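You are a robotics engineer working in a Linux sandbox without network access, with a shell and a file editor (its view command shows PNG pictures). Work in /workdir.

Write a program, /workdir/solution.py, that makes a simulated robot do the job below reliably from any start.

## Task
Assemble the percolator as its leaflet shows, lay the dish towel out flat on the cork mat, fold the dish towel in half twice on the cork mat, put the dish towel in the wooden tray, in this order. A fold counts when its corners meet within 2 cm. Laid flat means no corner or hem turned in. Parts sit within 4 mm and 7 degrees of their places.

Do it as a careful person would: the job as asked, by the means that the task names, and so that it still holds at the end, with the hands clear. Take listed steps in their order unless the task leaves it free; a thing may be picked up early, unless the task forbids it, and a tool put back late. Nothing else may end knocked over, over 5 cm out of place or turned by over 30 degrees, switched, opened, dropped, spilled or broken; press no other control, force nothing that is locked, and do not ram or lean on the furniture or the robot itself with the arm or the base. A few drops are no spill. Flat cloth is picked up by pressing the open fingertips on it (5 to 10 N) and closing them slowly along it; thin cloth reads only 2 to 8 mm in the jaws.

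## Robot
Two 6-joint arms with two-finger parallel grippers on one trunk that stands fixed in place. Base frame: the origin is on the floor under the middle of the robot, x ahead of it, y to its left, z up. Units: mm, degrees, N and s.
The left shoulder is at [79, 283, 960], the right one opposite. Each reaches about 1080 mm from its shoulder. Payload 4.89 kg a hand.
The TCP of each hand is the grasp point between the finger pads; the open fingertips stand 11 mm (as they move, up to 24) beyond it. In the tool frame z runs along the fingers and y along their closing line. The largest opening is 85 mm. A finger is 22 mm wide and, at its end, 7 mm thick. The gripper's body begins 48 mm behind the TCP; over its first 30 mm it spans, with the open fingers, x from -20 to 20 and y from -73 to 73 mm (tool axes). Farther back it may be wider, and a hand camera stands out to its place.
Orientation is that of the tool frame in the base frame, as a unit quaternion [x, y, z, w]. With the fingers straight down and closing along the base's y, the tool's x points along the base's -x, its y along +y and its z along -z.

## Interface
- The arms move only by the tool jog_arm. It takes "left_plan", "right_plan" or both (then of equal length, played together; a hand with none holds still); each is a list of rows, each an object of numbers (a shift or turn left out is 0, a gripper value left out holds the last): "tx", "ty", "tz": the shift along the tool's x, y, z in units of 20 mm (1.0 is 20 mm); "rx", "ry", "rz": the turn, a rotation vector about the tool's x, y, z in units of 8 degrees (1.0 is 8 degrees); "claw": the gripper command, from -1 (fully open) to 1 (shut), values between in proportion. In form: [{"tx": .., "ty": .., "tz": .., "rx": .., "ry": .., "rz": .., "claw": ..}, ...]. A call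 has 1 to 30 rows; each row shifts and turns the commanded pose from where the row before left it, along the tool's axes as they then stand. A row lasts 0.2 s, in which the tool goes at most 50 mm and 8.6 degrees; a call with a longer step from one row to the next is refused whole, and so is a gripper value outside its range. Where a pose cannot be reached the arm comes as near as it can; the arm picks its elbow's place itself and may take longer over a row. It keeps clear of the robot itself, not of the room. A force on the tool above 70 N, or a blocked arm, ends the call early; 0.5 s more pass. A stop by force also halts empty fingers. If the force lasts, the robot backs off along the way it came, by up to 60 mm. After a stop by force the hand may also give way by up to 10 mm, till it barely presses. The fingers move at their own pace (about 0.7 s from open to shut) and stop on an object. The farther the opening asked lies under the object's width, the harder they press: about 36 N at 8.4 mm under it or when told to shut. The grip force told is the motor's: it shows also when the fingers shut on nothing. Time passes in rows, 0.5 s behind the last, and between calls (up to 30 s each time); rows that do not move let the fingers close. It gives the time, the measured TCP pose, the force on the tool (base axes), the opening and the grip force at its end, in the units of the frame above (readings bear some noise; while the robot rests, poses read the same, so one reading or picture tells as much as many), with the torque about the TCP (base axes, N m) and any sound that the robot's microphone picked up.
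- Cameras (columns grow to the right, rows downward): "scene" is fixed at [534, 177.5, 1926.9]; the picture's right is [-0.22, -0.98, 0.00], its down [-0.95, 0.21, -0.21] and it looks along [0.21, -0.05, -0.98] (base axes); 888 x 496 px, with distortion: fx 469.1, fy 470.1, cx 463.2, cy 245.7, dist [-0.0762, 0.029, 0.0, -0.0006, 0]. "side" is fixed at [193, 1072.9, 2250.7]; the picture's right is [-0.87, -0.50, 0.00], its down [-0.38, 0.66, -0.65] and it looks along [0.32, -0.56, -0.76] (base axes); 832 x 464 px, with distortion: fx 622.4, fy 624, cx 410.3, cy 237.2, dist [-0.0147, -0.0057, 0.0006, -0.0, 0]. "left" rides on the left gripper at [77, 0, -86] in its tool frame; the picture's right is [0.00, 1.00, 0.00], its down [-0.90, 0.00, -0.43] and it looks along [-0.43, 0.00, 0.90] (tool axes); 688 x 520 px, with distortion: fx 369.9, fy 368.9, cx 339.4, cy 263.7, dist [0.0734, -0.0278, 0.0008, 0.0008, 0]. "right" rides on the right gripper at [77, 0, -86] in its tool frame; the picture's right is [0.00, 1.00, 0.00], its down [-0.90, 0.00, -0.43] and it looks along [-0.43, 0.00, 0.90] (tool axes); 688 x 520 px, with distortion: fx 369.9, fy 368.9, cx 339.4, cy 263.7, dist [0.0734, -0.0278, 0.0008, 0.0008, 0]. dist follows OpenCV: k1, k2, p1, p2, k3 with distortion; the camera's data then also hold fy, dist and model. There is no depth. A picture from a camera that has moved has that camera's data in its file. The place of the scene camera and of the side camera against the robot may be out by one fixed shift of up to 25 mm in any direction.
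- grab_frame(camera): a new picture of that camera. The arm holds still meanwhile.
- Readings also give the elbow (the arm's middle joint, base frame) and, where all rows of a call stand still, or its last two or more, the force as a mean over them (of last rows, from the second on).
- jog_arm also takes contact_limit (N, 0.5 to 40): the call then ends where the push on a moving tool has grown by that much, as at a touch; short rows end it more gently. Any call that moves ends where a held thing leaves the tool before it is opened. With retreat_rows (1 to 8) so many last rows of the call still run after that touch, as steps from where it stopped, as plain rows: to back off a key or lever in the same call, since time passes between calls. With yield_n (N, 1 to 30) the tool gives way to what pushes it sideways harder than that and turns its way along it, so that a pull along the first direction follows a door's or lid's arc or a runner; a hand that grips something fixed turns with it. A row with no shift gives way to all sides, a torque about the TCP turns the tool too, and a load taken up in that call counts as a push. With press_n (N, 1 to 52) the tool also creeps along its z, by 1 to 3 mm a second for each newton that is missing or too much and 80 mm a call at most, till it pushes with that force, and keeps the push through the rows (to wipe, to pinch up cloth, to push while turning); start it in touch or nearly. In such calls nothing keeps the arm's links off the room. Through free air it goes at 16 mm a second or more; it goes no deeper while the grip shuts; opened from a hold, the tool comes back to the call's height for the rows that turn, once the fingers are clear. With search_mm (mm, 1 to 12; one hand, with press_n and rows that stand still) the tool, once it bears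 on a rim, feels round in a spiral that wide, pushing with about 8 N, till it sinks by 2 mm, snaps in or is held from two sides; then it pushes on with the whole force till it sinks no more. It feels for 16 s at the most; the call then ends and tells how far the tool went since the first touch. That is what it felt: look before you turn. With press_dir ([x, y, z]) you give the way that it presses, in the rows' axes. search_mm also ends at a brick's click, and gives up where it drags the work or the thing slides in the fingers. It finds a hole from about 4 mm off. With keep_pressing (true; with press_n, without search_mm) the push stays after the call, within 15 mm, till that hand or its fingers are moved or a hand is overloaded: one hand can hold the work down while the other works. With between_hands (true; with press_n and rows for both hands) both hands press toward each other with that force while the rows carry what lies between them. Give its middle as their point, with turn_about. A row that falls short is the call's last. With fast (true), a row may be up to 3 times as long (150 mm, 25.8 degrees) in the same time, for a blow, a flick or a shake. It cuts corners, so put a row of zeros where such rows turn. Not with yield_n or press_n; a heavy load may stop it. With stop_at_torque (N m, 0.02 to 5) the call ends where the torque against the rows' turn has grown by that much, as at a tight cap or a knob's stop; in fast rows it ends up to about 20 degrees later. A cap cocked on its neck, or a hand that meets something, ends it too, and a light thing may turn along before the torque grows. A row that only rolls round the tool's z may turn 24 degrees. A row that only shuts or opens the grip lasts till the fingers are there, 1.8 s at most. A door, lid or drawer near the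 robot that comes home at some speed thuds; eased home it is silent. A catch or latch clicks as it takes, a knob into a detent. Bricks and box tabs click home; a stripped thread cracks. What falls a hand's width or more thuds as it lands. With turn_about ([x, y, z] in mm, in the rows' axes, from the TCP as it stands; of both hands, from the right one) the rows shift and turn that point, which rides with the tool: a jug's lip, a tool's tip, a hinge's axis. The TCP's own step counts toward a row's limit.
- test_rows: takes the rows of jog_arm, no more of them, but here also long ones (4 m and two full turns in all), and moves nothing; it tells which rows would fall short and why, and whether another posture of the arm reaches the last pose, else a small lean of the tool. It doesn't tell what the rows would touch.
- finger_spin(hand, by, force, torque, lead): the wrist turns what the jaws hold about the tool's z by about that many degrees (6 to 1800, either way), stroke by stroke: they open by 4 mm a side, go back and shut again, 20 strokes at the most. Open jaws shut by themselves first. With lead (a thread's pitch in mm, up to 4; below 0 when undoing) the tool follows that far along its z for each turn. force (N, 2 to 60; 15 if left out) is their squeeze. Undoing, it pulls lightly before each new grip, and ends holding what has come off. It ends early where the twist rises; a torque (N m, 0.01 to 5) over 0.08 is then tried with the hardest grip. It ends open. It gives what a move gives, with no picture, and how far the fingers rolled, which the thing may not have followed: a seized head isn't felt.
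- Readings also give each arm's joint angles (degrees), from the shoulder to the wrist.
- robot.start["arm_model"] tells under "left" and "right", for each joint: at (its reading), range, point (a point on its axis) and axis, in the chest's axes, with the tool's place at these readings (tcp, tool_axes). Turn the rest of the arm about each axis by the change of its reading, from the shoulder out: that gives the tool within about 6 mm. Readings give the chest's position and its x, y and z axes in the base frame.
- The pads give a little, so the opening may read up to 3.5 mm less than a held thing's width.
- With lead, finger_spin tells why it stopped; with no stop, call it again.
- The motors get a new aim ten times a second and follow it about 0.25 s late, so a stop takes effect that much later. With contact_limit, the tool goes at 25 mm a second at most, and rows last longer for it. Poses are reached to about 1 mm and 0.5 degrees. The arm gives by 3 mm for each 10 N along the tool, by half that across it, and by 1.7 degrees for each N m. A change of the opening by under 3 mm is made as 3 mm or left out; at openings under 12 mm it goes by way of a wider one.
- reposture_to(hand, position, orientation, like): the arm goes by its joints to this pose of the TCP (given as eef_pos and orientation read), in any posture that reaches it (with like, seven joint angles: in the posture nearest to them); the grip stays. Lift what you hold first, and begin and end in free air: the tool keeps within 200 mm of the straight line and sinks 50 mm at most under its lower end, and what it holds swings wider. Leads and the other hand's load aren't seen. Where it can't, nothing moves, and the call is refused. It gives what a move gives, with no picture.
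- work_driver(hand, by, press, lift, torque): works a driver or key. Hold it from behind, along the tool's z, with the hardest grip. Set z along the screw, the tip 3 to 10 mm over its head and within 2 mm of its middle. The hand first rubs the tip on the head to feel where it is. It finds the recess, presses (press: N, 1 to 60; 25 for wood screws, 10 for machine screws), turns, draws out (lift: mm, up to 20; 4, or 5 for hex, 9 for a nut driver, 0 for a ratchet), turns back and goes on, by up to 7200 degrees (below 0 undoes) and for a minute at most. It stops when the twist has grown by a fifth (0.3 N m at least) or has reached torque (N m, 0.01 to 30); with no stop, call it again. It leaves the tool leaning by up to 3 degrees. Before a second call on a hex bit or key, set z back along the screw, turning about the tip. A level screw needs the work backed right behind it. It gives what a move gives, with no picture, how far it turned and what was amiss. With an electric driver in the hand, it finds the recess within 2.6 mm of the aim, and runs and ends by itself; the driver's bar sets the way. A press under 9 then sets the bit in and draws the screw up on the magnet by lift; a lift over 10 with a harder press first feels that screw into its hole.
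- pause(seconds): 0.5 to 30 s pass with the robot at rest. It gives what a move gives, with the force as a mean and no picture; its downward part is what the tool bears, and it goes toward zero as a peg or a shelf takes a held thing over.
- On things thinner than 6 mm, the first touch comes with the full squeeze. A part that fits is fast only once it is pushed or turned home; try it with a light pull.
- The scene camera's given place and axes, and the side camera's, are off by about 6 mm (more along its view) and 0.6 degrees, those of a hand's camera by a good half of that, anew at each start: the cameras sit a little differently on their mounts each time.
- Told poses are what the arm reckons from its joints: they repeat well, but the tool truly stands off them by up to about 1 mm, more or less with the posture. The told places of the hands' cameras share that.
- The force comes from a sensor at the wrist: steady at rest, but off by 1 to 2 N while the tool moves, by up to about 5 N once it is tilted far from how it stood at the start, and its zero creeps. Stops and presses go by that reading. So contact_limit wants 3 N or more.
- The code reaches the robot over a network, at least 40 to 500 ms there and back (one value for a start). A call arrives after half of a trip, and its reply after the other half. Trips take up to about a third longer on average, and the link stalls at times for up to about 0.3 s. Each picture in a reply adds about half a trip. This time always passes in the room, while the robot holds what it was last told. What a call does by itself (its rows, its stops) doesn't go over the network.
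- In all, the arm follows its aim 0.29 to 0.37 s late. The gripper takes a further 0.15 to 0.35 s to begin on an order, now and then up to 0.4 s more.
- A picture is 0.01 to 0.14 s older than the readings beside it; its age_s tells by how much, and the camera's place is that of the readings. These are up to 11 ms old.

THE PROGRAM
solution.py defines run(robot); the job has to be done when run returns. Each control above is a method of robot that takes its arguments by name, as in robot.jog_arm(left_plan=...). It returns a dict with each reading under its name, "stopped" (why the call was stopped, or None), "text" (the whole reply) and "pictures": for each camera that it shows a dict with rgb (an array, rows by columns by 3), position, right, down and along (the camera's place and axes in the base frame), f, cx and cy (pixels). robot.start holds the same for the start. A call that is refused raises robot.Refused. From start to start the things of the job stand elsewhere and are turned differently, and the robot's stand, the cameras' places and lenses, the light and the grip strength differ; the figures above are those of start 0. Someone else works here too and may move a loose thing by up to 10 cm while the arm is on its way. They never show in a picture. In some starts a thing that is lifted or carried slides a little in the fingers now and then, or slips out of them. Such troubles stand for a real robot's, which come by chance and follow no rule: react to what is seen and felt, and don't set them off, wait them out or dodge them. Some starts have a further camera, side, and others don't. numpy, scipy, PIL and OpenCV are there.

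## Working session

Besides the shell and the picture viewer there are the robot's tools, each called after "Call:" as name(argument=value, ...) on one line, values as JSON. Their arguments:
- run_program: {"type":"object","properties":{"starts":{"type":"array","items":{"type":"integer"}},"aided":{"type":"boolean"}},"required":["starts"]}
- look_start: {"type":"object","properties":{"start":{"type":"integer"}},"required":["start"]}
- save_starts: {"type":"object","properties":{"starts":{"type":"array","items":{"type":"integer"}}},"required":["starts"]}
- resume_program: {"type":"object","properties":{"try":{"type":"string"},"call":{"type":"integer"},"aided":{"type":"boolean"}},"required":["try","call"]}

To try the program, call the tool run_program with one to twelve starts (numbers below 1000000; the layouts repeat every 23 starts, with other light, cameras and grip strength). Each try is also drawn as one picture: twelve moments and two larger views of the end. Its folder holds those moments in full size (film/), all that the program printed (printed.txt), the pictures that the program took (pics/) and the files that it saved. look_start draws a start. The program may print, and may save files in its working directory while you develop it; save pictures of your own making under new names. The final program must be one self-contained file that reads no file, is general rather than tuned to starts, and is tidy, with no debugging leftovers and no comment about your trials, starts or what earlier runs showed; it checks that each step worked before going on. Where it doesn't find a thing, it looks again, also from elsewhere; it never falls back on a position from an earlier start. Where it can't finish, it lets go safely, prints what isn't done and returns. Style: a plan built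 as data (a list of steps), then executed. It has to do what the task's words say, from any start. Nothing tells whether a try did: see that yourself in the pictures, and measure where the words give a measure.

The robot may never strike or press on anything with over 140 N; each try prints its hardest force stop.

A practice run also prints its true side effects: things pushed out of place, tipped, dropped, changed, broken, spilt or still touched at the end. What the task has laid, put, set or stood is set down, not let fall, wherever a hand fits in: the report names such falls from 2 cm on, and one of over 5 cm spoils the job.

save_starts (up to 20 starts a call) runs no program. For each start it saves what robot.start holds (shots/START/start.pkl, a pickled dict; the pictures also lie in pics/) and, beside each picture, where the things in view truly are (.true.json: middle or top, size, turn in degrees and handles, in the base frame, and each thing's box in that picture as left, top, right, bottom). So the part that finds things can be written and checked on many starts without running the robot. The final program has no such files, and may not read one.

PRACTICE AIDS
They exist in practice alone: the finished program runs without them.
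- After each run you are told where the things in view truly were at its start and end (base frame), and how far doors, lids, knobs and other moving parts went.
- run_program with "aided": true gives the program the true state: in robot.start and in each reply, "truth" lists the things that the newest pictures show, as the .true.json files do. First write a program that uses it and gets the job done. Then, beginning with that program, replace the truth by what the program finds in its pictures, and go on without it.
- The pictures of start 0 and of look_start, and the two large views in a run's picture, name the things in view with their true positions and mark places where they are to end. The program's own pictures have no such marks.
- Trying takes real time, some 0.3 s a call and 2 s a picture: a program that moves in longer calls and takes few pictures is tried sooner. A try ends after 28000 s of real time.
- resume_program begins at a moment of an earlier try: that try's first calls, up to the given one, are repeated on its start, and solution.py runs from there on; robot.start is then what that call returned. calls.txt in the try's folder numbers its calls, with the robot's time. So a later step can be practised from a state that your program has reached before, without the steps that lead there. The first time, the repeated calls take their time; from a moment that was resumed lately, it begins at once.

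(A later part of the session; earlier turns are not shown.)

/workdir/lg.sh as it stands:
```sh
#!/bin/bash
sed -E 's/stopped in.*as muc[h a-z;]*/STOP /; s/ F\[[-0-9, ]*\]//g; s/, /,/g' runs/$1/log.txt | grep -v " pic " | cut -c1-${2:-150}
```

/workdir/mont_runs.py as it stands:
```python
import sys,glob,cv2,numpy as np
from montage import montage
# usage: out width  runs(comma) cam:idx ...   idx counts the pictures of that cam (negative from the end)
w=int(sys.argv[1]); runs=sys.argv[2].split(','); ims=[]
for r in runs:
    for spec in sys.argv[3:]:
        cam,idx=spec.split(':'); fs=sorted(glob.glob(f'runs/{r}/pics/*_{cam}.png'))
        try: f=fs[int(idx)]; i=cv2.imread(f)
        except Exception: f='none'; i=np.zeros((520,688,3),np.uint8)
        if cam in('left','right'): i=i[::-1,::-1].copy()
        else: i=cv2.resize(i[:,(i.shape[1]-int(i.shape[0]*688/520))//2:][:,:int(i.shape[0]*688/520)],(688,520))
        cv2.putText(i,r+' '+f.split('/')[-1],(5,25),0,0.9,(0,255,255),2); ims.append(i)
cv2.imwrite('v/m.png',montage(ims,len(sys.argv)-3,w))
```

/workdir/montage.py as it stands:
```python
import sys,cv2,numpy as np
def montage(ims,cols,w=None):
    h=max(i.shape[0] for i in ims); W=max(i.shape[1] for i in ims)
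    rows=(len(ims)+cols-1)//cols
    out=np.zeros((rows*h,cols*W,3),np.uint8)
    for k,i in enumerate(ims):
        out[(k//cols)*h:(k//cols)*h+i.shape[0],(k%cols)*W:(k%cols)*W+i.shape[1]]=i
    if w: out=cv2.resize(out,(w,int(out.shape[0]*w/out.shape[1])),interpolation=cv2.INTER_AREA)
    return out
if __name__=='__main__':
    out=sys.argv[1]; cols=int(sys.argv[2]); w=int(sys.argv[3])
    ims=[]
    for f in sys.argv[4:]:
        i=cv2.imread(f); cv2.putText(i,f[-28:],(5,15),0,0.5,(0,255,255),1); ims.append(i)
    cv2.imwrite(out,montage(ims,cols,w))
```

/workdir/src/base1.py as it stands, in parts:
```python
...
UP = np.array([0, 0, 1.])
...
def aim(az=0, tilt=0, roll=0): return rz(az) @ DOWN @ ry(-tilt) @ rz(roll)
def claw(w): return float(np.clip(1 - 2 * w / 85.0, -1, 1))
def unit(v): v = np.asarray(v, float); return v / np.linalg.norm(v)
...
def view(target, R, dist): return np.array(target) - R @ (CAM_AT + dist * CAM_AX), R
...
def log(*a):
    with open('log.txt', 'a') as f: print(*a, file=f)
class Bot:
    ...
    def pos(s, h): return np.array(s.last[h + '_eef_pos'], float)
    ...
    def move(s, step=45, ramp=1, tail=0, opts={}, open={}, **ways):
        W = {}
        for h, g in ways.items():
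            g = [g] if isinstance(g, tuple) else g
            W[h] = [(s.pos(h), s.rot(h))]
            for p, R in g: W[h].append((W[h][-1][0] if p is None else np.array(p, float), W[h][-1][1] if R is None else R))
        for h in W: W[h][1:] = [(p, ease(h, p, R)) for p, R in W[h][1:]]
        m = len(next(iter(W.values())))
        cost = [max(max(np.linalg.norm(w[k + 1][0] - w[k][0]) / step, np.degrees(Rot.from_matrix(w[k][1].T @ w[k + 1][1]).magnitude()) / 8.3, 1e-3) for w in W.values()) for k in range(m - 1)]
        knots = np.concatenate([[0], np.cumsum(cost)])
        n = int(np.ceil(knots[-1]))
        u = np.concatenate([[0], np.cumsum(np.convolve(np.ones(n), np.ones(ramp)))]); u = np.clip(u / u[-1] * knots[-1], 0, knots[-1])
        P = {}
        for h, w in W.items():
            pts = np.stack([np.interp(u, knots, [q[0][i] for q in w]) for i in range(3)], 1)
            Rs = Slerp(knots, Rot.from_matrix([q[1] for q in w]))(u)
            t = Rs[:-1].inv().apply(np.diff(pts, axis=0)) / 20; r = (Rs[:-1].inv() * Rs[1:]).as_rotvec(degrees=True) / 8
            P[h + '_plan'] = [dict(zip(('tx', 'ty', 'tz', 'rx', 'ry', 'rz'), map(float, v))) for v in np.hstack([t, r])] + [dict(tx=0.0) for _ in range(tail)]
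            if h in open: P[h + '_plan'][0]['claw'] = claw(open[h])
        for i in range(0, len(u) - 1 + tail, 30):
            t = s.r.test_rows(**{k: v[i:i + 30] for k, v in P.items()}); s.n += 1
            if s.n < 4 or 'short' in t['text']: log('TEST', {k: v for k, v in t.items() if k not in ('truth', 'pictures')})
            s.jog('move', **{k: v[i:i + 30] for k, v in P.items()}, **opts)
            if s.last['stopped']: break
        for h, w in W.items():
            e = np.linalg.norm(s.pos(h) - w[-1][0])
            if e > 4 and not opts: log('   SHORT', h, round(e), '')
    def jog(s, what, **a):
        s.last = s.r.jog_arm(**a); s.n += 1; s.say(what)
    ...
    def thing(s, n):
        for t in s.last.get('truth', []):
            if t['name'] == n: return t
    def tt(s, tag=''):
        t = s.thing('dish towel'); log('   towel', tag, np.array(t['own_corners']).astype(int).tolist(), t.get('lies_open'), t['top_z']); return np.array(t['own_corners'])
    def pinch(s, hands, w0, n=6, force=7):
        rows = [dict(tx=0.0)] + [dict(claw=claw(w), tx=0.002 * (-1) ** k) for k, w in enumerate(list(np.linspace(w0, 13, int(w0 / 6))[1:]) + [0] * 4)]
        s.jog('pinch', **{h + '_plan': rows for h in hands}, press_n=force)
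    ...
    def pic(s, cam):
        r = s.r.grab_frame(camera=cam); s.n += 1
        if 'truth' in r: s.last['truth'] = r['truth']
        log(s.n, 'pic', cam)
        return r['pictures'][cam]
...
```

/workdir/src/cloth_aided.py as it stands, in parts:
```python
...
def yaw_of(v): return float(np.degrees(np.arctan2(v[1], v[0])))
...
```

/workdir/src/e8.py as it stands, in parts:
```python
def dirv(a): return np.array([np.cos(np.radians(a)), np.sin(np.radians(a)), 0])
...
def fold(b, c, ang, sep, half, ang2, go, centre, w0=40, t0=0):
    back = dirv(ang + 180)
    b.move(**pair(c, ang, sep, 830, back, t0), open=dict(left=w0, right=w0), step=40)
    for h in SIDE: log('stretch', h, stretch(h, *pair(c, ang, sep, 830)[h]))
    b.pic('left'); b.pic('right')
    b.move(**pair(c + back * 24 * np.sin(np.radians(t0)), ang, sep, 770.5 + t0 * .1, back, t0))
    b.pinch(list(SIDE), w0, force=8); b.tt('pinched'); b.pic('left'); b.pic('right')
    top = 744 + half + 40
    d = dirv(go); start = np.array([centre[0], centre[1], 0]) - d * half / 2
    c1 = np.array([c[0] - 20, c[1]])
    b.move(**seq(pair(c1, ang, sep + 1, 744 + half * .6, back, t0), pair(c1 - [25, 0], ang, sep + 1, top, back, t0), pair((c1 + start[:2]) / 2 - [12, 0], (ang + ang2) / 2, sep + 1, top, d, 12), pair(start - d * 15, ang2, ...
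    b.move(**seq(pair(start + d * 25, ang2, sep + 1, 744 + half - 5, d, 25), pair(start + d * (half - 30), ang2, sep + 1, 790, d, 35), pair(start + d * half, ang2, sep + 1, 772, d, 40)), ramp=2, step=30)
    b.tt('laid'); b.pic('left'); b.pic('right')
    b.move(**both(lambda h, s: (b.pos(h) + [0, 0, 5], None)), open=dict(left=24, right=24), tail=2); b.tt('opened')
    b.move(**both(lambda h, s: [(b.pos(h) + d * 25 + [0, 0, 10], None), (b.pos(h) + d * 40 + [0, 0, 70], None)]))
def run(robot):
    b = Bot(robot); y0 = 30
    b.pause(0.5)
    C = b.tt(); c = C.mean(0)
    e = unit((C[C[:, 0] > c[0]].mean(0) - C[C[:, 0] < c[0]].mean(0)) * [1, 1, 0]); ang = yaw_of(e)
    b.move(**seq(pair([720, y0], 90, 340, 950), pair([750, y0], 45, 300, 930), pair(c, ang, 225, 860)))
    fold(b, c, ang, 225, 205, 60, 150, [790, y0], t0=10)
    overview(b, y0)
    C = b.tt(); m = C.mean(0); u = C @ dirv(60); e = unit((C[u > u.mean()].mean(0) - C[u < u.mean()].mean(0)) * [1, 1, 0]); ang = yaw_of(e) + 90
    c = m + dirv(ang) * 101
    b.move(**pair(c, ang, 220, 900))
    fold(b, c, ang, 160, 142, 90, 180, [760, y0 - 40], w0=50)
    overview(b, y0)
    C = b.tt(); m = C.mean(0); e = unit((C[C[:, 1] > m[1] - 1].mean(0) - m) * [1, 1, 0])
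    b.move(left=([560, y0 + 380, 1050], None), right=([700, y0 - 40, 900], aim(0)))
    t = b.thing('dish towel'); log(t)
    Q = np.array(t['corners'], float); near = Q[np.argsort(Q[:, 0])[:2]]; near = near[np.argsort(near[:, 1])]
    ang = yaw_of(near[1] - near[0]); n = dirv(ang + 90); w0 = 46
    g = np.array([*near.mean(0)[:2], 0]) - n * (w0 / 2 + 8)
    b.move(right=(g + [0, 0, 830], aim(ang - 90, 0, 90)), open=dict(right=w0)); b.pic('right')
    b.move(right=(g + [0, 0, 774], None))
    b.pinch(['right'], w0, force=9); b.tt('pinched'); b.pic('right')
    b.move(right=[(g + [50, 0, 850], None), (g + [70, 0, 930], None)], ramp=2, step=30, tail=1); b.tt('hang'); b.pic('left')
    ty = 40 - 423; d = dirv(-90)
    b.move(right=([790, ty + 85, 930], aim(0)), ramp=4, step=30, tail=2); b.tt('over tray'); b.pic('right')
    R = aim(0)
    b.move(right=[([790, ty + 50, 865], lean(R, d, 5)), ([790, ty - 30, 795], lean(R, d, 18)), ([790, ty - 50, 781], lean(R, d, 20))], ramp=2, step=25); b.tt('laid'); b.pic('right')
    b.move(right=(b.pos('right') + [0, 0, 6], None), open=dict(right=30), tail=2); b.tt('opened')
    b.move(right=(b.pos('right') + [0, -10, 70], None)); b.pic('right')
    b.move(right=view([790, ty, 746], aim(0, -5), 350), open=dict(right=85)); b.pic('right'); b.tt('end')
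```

View /workdir/v/m.png

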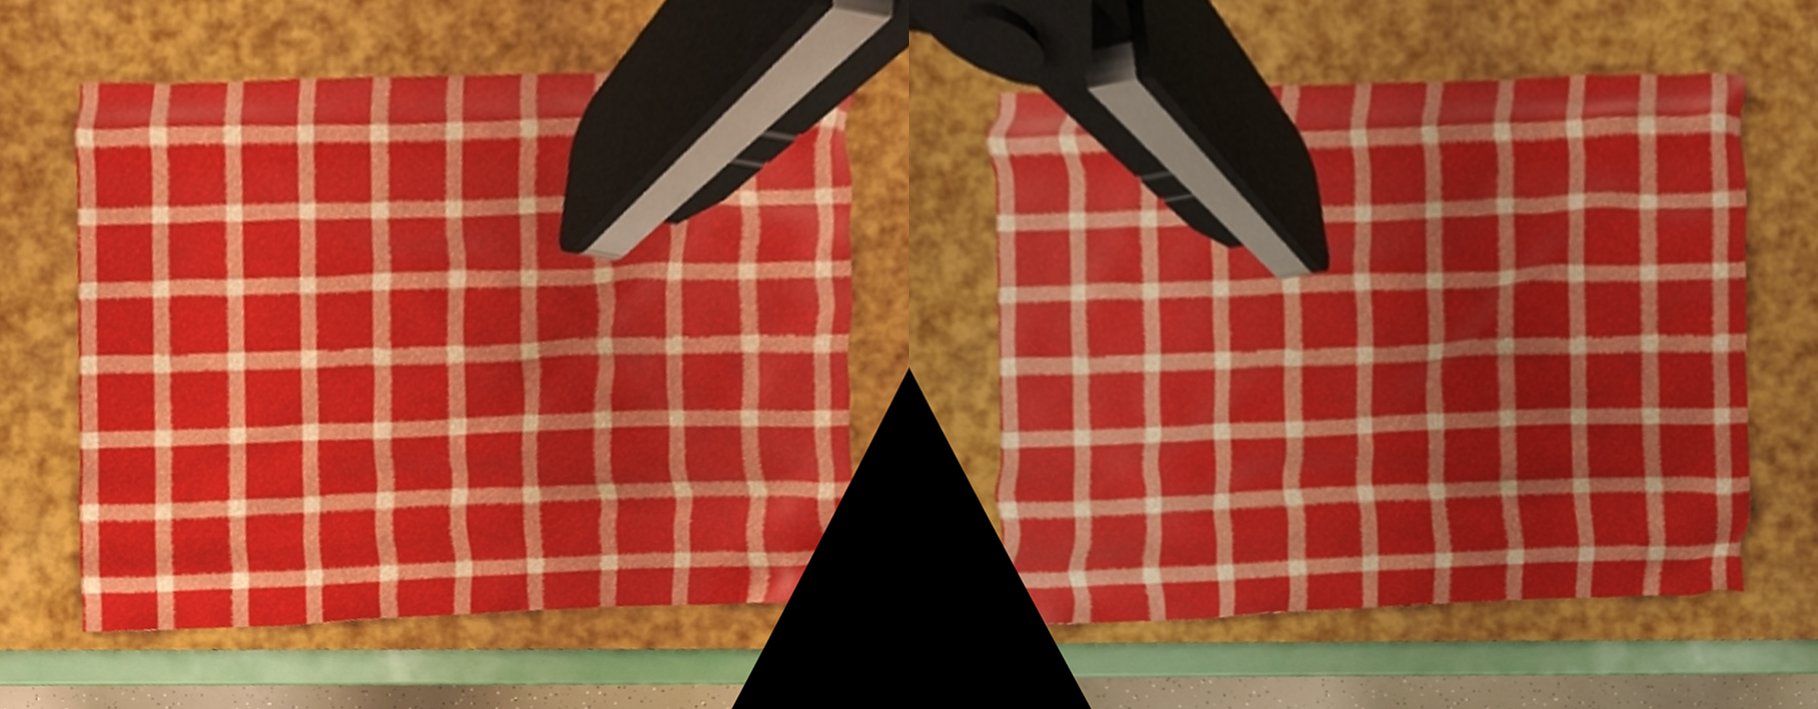

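```bash
cd /workdir; python3 - <<'E'
s=open('src/e8.py').read()
s=s.replace("fold(b, c, ang, 225, 205, 60, 150, [790, y0], t0=10)","fold(b, c, ang, 250, 210, 60, 150, [790, y0], t0=10)")
s=s.replace("c = m + dirv(ang) * 101","c = m + dirv(ang) * 104")
s=s.replace("fold(b, c, ang, 160, 142, 90, 180, [760, y0 - 40], w0=50)","fold(b, c, ang, 165, 150, 90, 180, [760, y0 - 40], w0=76)")
s=s.replace("top = 744 + half + 40","top = 744 + half + 45 - w0 * .3")
i=s.index("    C = b.tt(); m = C.mean(0); e = unit((C[C[:, 1] > m[1] - 1]")
s=s[:i]+'''    b.move(left=([560, y0 + 380, 1050], None), right=([700, y0 - 40, 900], aim(0)))
    carry(b, 180, 90, 66, [790, 40 - 423], -90, 0)
    carry(b, -90, 0, 46, [790, 0], 180, 90)
    carry(b, 180, 90, 80, [790, 40 - 423], -90, 0)
def carry(b, side, roll, w0, to, go, roll2):
    t = b.thing('dish towel'); log(t['corners'])
    Q = np.array(t['corners'], float); near = Q[np.argsort(-Q @ dirv(side))[:2]]
    n = np.cross(unit((near[1] - near[0]) * [1, 1, 0]), UP); n *= np.sign(n @ dirv(side)); off = (yaw_of(n) - side + 180) % 360 - 180
    g = np.array([*near.mean(0)[:2], 0]) - n * (w0 / 2 + 10)
    b.move(right=(g + [0, 0, 860], aim(off, 0, roll)), open=dict(right=w0)); b.pic('right')
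    b.move(right=(g + [0, 0, 775], None))
    b.pinch(['right'], w0, force=9); b.tt('pinched'); b.pic('right')
    hang = 150 - 10 - w0
    b.move(right=[(g - n * hang * .3 + [0, 0, 768 + hang * .7], None), (g - n * hang * .8 + [0, 0, 820 + hang], None)], ramp=2, step=25, tail=1); b.tt('hang'); b.pic('left')
    d = dirv(go); R = aim(0, 0, roll2); c = np.array([*to, 0])
    b.move(right=(c - d * 70 + [0, 0, 820 + hang], R), ramp=4, step=30, tail=2); b.tt('over tray'); b.pic('right')
    e = c + d * (hang - 60)
    b.move(right=[(c - d * 70 + [0, 0, 785 + hang], R), (e - d * 15 + [0, 0, 790], R), (e + [0, 0, 775], R)], ramp=2, step=20); b.tt('laid'); b.pic('right')
    n = int(w0 / 8)
    b.move(right=[(b.pos('right') + d * 1, None)], tail=0)
    rows = [dict(claw=claw(13 + (w0 - 13) * (k + 1) / n), ty=float((R.T @ d)[1] * w0 / 2 / n / 20), tz=0.012 * k) for k in range(n)] + [dict(tx=0.0)] * 2
    b.jog('spread', right_plan=rows); b.tt('opened'); b.pic('right')
    b.move(right=(b.pos('right') + [0, 0, 70], None)); b.pic('right')
    b.move(right=view([*to, 746], aim(0, -5), 350), open=dict(right=85)); b.pic('right'); b.tt('end')
'''
open('src/e8.py','w').write(s)
s=open('src/base1.py').read()
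s=s.replace("if s.n < 4 or 'short' in t['text']","if 'every row' not in t['text']")
s=s.replace("if e > 4 and","if e > 7 and")
open('src/base1.py','w').write(s)
E
cat src/base1.py src/cloth_aided.py src/e8.py > solution.py
```

```text
(no output)
```

Call:
resume_program(try="011_start3", call=85, aided=true)

```text
start 3: the program ran to its end; ended at 293 s after 131 calls; force stops 0; side effects: none; picture: runs/014_start3/film.png
truly, at the start (base frame, mm): coffee pot middle [936.0, 387.0, 797.0], turned 5.0 degrees; pump stem middle [652.0, 421.0, 804.0], turned -82.0 degrees; coffee basket middle [737.0, 534.0, 758.0], turned 100.0 degrees; spreader plate middle [745.0, 384.0, 746.0], turned -94.0 degrees; coffee pot lid middle [851.0, 510.0, 759.0], turned 159.0 degrees; dish towel middle [794.0, 7.0, 770.0], its own corners [[665.0, 28.0, 749.0], [755.0, -4.0, 745.0], [913.0, 19.0, 745.0], [748.0, 23.0, 808.0]], 15% lying open; cork mat top [810.0, 40.0, 744.0], turned -90.0 degrees; wooden tray top [790.0, -383.0, 746.0], turned -90.0 degrees
truly, at the end (base frame, mm): coffee pot middle [936.0, 387.0, 797.0], turned 5.0 degrees; pump stem middle [652.0, 421.0, 804.0], turned -82.0 degrees; coffee basket middle [737.0, 534.0, 758.0], turned 100.0 degrees; spreader plate middle [745.0, 384.0, 746.0], turned -94.0 degrees; coffee pot lid middle [851.0, 510.0, 759.0], turned 159.0 degrees; dish towel middle [795.0, -389.0, 758.0], its own corners [[885.0, -327.0, 750.0], [870.0, -326.0, 749.0], [903.0, -344.0, 749.0], [870.0, -329.0, 747.0]], 22% lying open; cork mat top [810.0, 40.0, 744.0], turned -90.0 degrees; wooden tray top [790.0, -383.0, 746.0], turned -90.0 degrees; wooden tray middle [790.0, -383.0, 757.0], turned -90.0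 degrees
```

```bash
cd /workdir; ./lg.sh 014_start3 130 | grep -v "stretch\|move r" 
```

```text
   towel  [[921,-176,745],[636,-175,745],[620,234,746],[914,235,745]] 0.97 754.0
10 pinch r46 t 149.7  l:[896,29,770] w2.0 r:[646,30,771] w2.3
   towel pinched [[921,-160,745],[633,-159,745],[623,220,746],[916,216,745]] 0.89 760.0
   towel hang [[984,84,770],[838,-158,772],[830,-166,768],[956,93,771]] 0.08 975.0
   towel laid [[953,108,745],[810,-143,749],[801,-151,746],[928,101,745]] 0.5 766.0
   towel opened [[953,108,745],[811,-143,748],[801,-151,746],[928,101,745]] 0.51 758.0
   towel over [[953,108,745],[811,-143,748],[801,-151,746],[928,101,745]] 0.51 758.0
   towel  [[953,108,745],[811,-143,748],[801,-151,746],[928,101,745]] 0.51 758.0
35 pinch r177 t 182.3  l:[710,66,770] w10.1 r:[854,-12,770] w3.5
   towel pinched [[944,83,745],[834,-114,748],[827,-123,745],[919,77,745]] 0.42 774.0
   towel hang [[869,-126,767],[848,-126,793],[851,-129,780],[853,-108,768]] 0.07 914.0
   towel laid [[826,-127,745],[796,-118,745],[798,-127,748],[813,-106,745]] 0.27 774.0
   towel opened [[825,-127,745],[796,-119,745],[797,-128,748],[813,-106,745]] 0.27 774.0
   towel over [[825,-127,745],[796,-119,745],[797,-128,748],[813,-106,745]] 0.27 767.0
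[[825.0,-127.0,745.0],[837.0,76.0,759.0],[689.0,85.0,753.0],[673.0,-120.0,758.0]]
59 pinch r306 t 211.7  l:[561,411,1050] w85.0 r:[724,-20,772] w6.6
   towel pinched [[813,-115,752],[793,-122,745],[797,-124,749],[804,-100,745]] 0.21 780.0
   towel hang [[813,-127,789],[778,-115,778],[780,-123,781],[789,-97,770]] 0.11 891.0
   towel over tray [[878,-279,785],[869,-306,777],[879,-303,779],[864,-268,771]] 0.12 894.0
   towel laid [[880,-306,756],[881,-322,747],[891,-318,749],[867,-293,747]] 0.22 781.0
72 spread r408 t 227.3  l:[561,411,1050] w85.0 r:[791,-431,768] w66.3
   towel opened [[879,-306,754],[881,-323,747],[891,-319,750],[866,-292,747]] 0.24 778.0
   towel end [[880,-306,754],[881,-323,747],[891,-319,750],[866,-292,747]] 0.24 780.0
[[703.0,-459.0,751.0],[888.0,-445.0,747.0],[866.0,-292.0,747.0],[679.0,-317.0,760.0]]
85 pinch r452 t 239.0  l:[561,411,1050] w85.0 r:[794,-418,773] w8.6
   towel pinched [[883,-325,750],[885,-335,747],[895,-334,750],[870,-310,747]] 0.22 781.0
   towel hang [[872,-315,799],[856,-359,787],[863,-358,791],[860,-321,782]] 0.11 917.0
   towel over tray [[879,-83,797],[834,-58,787],[840,-62,789],[878,-73,785]] 0.11 918.0
   towel laid [[837,-98,745],[808,-80,745],[808,-101,746],[839,-77,745]] 0.21 782.0
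98 spread r550 t 254.7  l:[561,411,1050] w85.0 r:[733,0,773] w45.6
   towel opened [[833,-99,745],[804,-80,745],[801,-103,746],[834,-78,745]] 0.23 780.0
   towel end [[834,-100,745],[804,-80,745],[801,-103,747],[835,-79,745]] 0.23 783.0
[[834.0,-100.0,745.0],[858.0,96.0,747.0],[715.0,104.0,750.0],[699.0,-81.0,755.0]]
111 pinch r616 t 272.9  l:[561,411,1051] w85.0 r:[758,8,772] w7.0
   towel pinched [[814,-88,745],[781,-84,745],[788,-103,748],[811,-69,745]] 0.18 798.0
   towel hang [[828,-89,798],[797,-63,776],[783,-78,791],[814,-74,786]] 0.11 901.0
   towel over tray [[880,-279,807],[856,-315,780],[874,-329,796],[868,-297,792]] 0.11 907.0
   towel laid [[877,-317,749],[864,-322,748],[897,-338,749],[863,-322,747]] 0.17 808.0
124 spread r723 t 288.5  l:[561,411,1050] w85.0 r:[791,-424,764] w80.3
   towel opened [[884,-327,751],[869,-326,750],[902,-343,749],[870,-329,747]] 0.22 790.0
   towel end [[885,-327,750],[870,-326,749],[903,-344,749],[870,-329,747]] 0.22 790.0
```

```bash
cd /workdir; ./lg.sh 014_start3 130 | sed -n '3,6p;19,27p'; python3 - <<'E'
import cv2,glob,numpy as np
from montage import montage
ims=[]
def c(run,k):
    f=sorted(glob.glob(f'runs/{run}/pics/*.png'))[k]; i=cv2.imread(f)[::-1,::-1]
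    i=cv2.resize(i[110:330,240:460],None,fx=2.5,fy=2.5,interpolation=cv2.INTER_CUBIC); i=(255*(i/255.)**.6).astype(np.uint8); cv2.putText(i,run[:3]+f.split('/')[-1],(5,25),0,0.8,(0,255,255),2); ims.append(i)
for k in (2,3,10,11): c('013_start3',k)
for k in (10,11,17,25): c('014_start3',k)
cv2.imwrite('v/m.png',montage(ims,4,1900))
E
```

```text
5 move r11 t 140.8  l:[898,29,830] w40.2 r:[647,30,830] w40.2
stretch left (np.float64(822.2633842999445),np.float64(1.0))
stretch right (np.float64(637.7021976975983),np.float64(1.0))
9 move r18 t 143.0  l:[894,29,772] w40.2 r:[644,30,772] w40.2
28 move r139 t 172.2  l:[683,80,901] w85.0 r:[878,-24,900] w85.0
30 move r142 t 174.5  l:[709,66,829] w76.4 r:[855,-11,829] w76.0
stretch left (np.float64(636.5171286167906),np.float64(0.9999999999999998))
stretch right (np.float64(791.2931080324587),np.float64(0.9999999999999998))
34 move r148 t 176.6  l:[709,67,771] w76.4 r:[854,-11,771] w76.0
35 pinch r177 t 182.3  l:[710,66,770] w10.1 r:[854,-12,770] w3.5
   towel pinched [[944,83,745],[834,-114,748],[827,-123,745],[919,77,745]] 0.42 774.0
39 move r207 t 187.6  l:[849,72,912] w10.1 r:[850,-93,912] w3.5
   towel hang [[869,-126,767],[848,-126,793],[851,-129,780],[853,-108,768]] 0.07 914.0
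```

View /workdir/v/m.png

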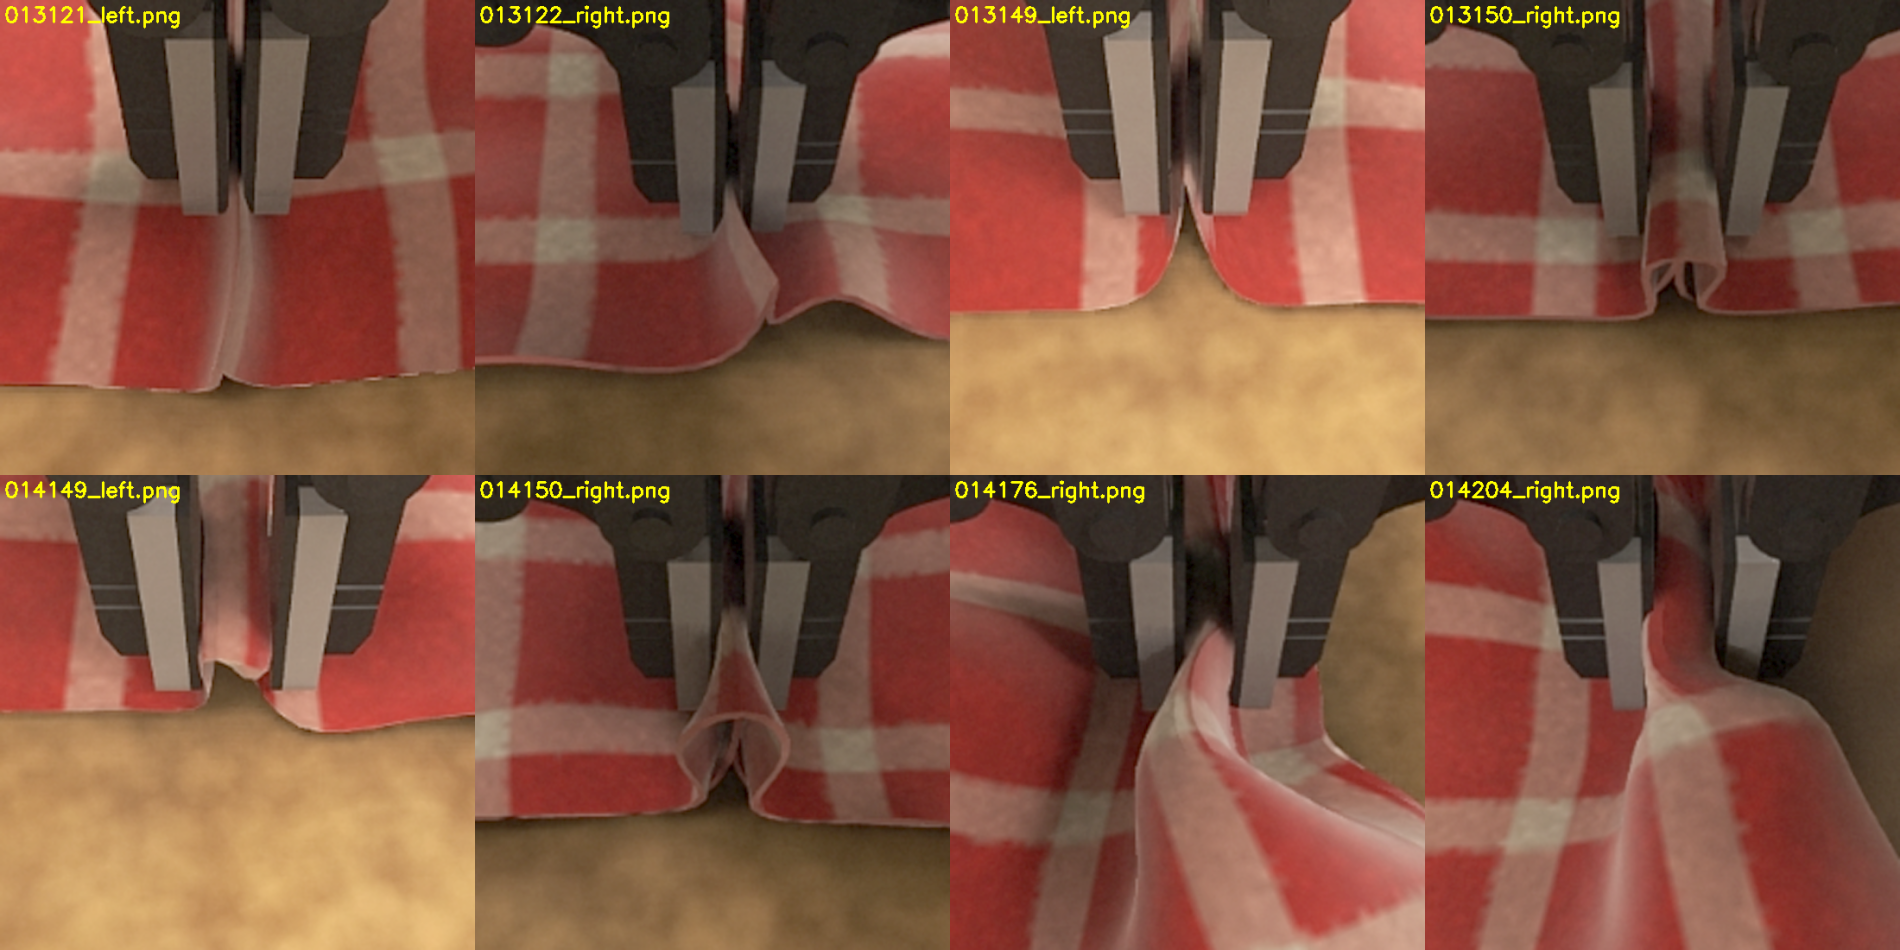

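```bash
cd /workdir; cat src/e5.py; ls runs/007_start1/pics/*.png | tr '\n' ' ' | sed 's#runs/007_start1/pics/##g'; echo; ./lg.sh 007_start1 170 | head -70
```

```text
def take_lowest(b, h, y0):
    s = SIDE[h]; R = aim(-35 * s, 85)
    b.pic(h); C = b.tt('look1'); p = C[np.argmin(C[:, 2])]
    b.move(**{h: (p + [0, 0, 16] - 110 * R[:, 2], R)})
    b.pic(h); C = b.tt('look2'); p = C[np.argmin(C[:, 2])]
    b.move(**{h: (p + [0, 0, 16] - 45 * R[:, 2], R)})
    b.pic(h); C = b.tt('look3'); p = C[np.argmin(C[:, 2])]
    b.move(**{h: (p + [0, 0, 16] - 6 * R[:, 2], R)})
    b.grip(**{h: 0}); b.pic(h); b.tt('gripped')
    return np.linalg.norm(b.pos('left') - b.pos('right'))
def lookpose(h, y0):
    s = SIDE[h]; return view([790, y0, 1000], aim(-35 * s, 68), 340)
def run(robot):
    b = Bot(robot)
    my = b.thing('cork mat')['top'][1]; y0 = float(np.clip(my, -50, 40))
    C = b.tt(); c = np.array(b.thing('dish towel')['centre'])
    b.move(left=([560, y0 + 400, 1050], aim(-20, 20)), right=view(c, aim(20, 0), 330)); b.pic('right')
    e = np.array(b.thing('dish towel')['corners']); e = e[np.argmin(e[:, 0])]
    d = unit((c - e) * [1, 1, 0]); p = e + 35 * d
    az = np.degrees(np.arctan2(d[1], d[0]))
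    b.move(right=([p[0], p[1], 800], aim(az, 0)), open=dict(right=65))
    b.move(right=([p[0], p[1], 750], None), opts=dict(contact_limit=4))
    b.pinch(['right'], 65)
    X = 790
    b.move(right=[([p[0], p[1], 900], None), ([X, y0, 1400], hold('right', 60, 25))], left=[(None, None), lookpose('left', y0)], ramp=6, tail=2)
    b.pic('scene')
    L = take_lowest(b, 'left', y0); log('L', L)
    d = min(0.8 * L, 330)
    b.move(left=[([X, y0 + d / 2, 1150], hold('left', 70, -30)), ([X, y0 + 20, 1150], hold('left', 60, -25))], right=[([X, y0 - d / 2, 1150], hold('right', 60, 30)), ([X, y0 + 20 - 0.7 * d, 1150 - 0.7 * d], hold('right', 50, 30))])
    b.grip(right=85); b.tt('swapped')
    b.move(left=([X, y0, 1400], hold('left', 60, -25)), right=lookpose('right', y0), ramp=6, tail=2)
    b.pic('scene')
    L = take_lowest(b, 'right', y0); log('L', L)
    b.move(left=[([X + 30, y0 + 170, 1200], hold('left', 65, -15)), ([900, y0 + L / 2, 1050], hold('left', 50))], right=[([X + 30, y0 - 170, 1050], hold('right', 70, 15)), ([900, y0 - L / 2, 1050], hold('right', 50))], ramp=3)
    b.tt('diag'); b.pic('left'); b.pic('right'); b.pic('side') if 'side' in robot.start['pictures'] else None
    b.move(left=[([950, y0 + L / 2, 1000], None), ([650, y0 + L / 2, 775], hold('left', 35))], right=[([950, y0 - L / 2, 1000], None), ([650, y0 - L / 2, 775], hold('right', 35))], ramp=2, step=35)
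    b.tt('diag laid'); b.pic('scene')
    b.grip(right=35)
    b.move(right=[([620, y0 - L / 2 - 30, 830], None), view([820, y0 - 50, 744], aim(30, 0), 330)])
    b.pic('right'); C = b.tt('released')
    A = np.argmin(np.linalg.norm(C - b.pos('left'), axis=1)); k = max([(A + 1) % 4, (A + 3) % 4], key=lambda i: np.linalg.norm(C[i] - C[A]))
    e1 = unit((C[A] - C[k]) * [1, 1, 0]); e2 = np.cross(UP, e1)
    p = C[k] + 16 * e1 + 30 * e2
    az = np.degrees(np.arctan2(-e2[1], -e2[0]))
    log('stretch', stretch('right', p + [0, 0, 50], hold('right', 0, az)), az)
    b.move(right=([p[0], p[1], 785], hold('right', 0, az)), open=dict(right=36)); b.pic('right')
    b.move(right=([p[0], p[1], 755], None), opts=dict(contact_limit=4))
    b.pinch(['right'], 36); b.pic('right')
    E = 400 - 16 - 14
    b.move(left=[([700, y0 + 200, 860], None), ([900, y0 + E / 2, 1120], hold('left', 40))], right=[([p[0] - 20, p[1] - 20, 860], None), ([900, y0 - E / 2, 1120], hold('right', 40))], ramp=3, tail=3)
    b.tt('edge'); b.pic('side') if 'side' in robot.start['pictures'] else None
    b.move(left=[([990, y0 + E / 2, 1065], None), ([660, y0 + E / 2, 775], hold('left', 35))], right=[([990, y0 - E / 2, 1065], None), ([660, y0 - E / 2, 775], hold('right', 35))], ramp=2, step=35)
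    b.tt('laid'); b.pic('left'); b.pic('right')
    b.grip(right=30, left=30)
    b.move(left=[([630, y0 + E / 2 + 10, 810], None), view([780, y0 + 150, 744], aim(-10, -5), 400)], right=[([630, y0 - E / 2 - 10, 810], None), view([780, y0 - 150, 744], aim(10, -5), 400)])
    b.pic('left'); b.pic('right'); b.pic('scene'); b.tt('end')
000_left.png 000_right.png 000_scene.png 000_side.png 002_right.png 010_scene.png 011_left.png 013_left.png 015_left.png 019_left.png 024_scene.png 025_right.png 027_right.png 029_right.png 033_right.png 035_left.png 036_right.png 037_side.png 040_scene.png 043_right.png 046_right.png 050_right.png 052_side.png 055_left.png 056_right.png 060_left.png 061_right.png 062_scene.png 
   towel  [[691,6,745],[785,-42,745],[925,-106,748],[745,-94,747]] 0.22 821.0
1 move r3 t 2.5  l:[560,391,1050] w85.2 r:[759,-69,978] w85.2
3 move r8 t 5.3  l:[560,391,1050] w85.2 r:[724,-7,800] w65.2
4 move r19 t 7.8 STOP :[560,391,1050] w85.2 r:[724,-7,762] w65.2
5 pinch r76 t 16.9  l:[559,391,1050] w85.2 r:[724,-7,769] w4.0
6 move r116 t 23.1  l:[601,122,1018] w85.2 r:[792,-11,1397] w3.2
   SHORT right 4 time_s: 23.1 left_eef_pos: [601.0,121.9,1017.7] left_orientation: [0.251,0.79,-0.169,0.533] left_ft_force: [3.4,-0.8,3.5] left_mean force: [3.09,-0.8,3.5
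   towel look1 [[813,-39,1396],[819,3,1175],[854,60,974],[735,5,1106]] 0.1 1403.0
9 move r130 t 24.9  l:[764,124,1000] w85.2 r:[793,-12,1396] w3.2
   towel look2 [[813,-39,1396],[819,3,1175],[853,62,974],[734,5,1106]] 0.1 1402.0
11 move r137 t 26.1  l:[816,87,994] w85.2 r:[792,-11,1397] w3.2
   towel look3 [[813,-39,1396],[820,3,1175],[854,62,974],[735,6,1106]] 0.1 1403.0
13 move r144 t 27.0  l:[849,66,990] w85.2 r:[792,-11,1397] w3.2
14 grip r154 t 29.1  l:[849,66,990] w1.6 r:[792,-11,1396] w3.2
   towel gripped [[813,-39,1396],[823,9,1175],[853,63,973],[733,6,1106]] 0.1 1402.0
L 417.07209208960506
16 move r193 t 34.0  l:[791,10,1150] w1.6 r:[790,-222,920] w3.2
17 grip r201 t 35.7  l:[791,10,1150] w1.6 r:[790,-221,920] w85.2
   towel swapped [[790,-135,745],[824,-9,795],[802,21,1147],[834,-34,888]] 0.1 1160.0
18 move r223 t 40.0  l:[790,-10,1400] w1.6 r:[601,-142,1018] w85.2
   towel look1 [[721,-77,938],[830,-43,1047],[801,2,1396],[833,-60,1138]] 0.1 1410.0
21 move r233 t 41.4  l:[790,-10,1400] w1.6 r:[631,-140,964] w85.2
   towel look2 [[715,-77,939],[830,-46,1048],[802,2,1397],[831,-63,1139]] 0.1 1411.0
23 move r243 t 43.4  l:[791,-10,1400] w1.6 r:[678,-104,958] w85.2
   towel look3 [[716,-75,939],[829,-41,1047],[802,2,1397],[832,-60,1139]] 0.1 1411.0
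25 move r249 t 44.3  l:[790,-10,1400] w1.6 r:[711,-78,956] w85.2
26 grip r281 t 50.0  l:[790,-10,1400] w1.6 r:[711,-78,956] w2.8
   towel gripped [[715,-75,940],[826,-42,1047],[801,2,1397],[831,-55,1138]] 0.1 1410.0
L 456.6778842904481
28 move r319 t 54.1  l:[899,219,1049] w1.6 r:[901,-238,1051] w2.8
   towel diag [[905,-250,1048],[930,-89,835],[903,234,1045],[925,77,809]] 0.27 1061.0
32 move r356 t 57.9  l:[650,217,774] w1.6 r:[651,-238,773] w2.8
   towel diag laid [[654,-251,769],[860,-84,746],[654,232,769],[892,80,746]] 0.56 790.0
34 grip r371 t 59.4  l:[651,217,774] w1.6 r:[651,-238,774] w34.8
35 move r395 t 62.1  l:[651,217,774] w1.6 r:[764,-93,955] w34.8
   towel released [[655,-255,757],[860,-84,746],[654,232,770],[892,80,746]] 0.57 790.0
stretch (np.float64(728.8292088428852),np.float64(0.9999999999999999)) 33.10027886348053
37 move r418 t 65.2  l:[651,217,774] w1.6 r:[828,-86,785] w34.8
39 move r431 t 67.0 STOP :[651,217,774] w1.6 r:[826,-87,768] w34.8
40 pinch r467 t 71.5  l:[650,217,775] w1.6 r:[827,-86,769] w2.4
42 move r512 t 75.2  l:[900,174,1120] w1.6 r:[901,-195,1116] w2.4
   SHORT right 4 time_s: 75.2 left_eef_pos: [900.1,174.4,1120.1] left_orientation: [0.664,0.665,0.241,0.24] left_ft_force: [1.0,-2.6,1.6] left_mean force: [1.09,-2.67,1.7
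   towel edge [[902,-238,868],[929,-211,1094],[904,189,1115],[936,-66,975]] 0.15 1132.0
44 move r551 t 79.3  l:[661,175,774] w1.6 r:[662,-194,774] w2.4
   towel laid [[890,-236,745],[689,-210,752],[665,190,769],[801,-61,753]] 0.4 787.0
47 grip r566 t 80.8  l:[661,175,775] w29.6 r:[662,-194,775] w30.0
48 move r579 t 84.7  l:[711,153,1025] w29.6 r:[711,-173,1025] w30.4
   towel end [[890,-236,745],[699,-205,750],[649,187,754],[800,-62,754]] 0.41 768.0
```

```bash
cd /workdir; python3 mont_runs.py 1900 007_start1,007_start6,007_start19,007_start8 right:1 left:1 left:2 right:2 right:3 right:7
```

```text
(no output)
```

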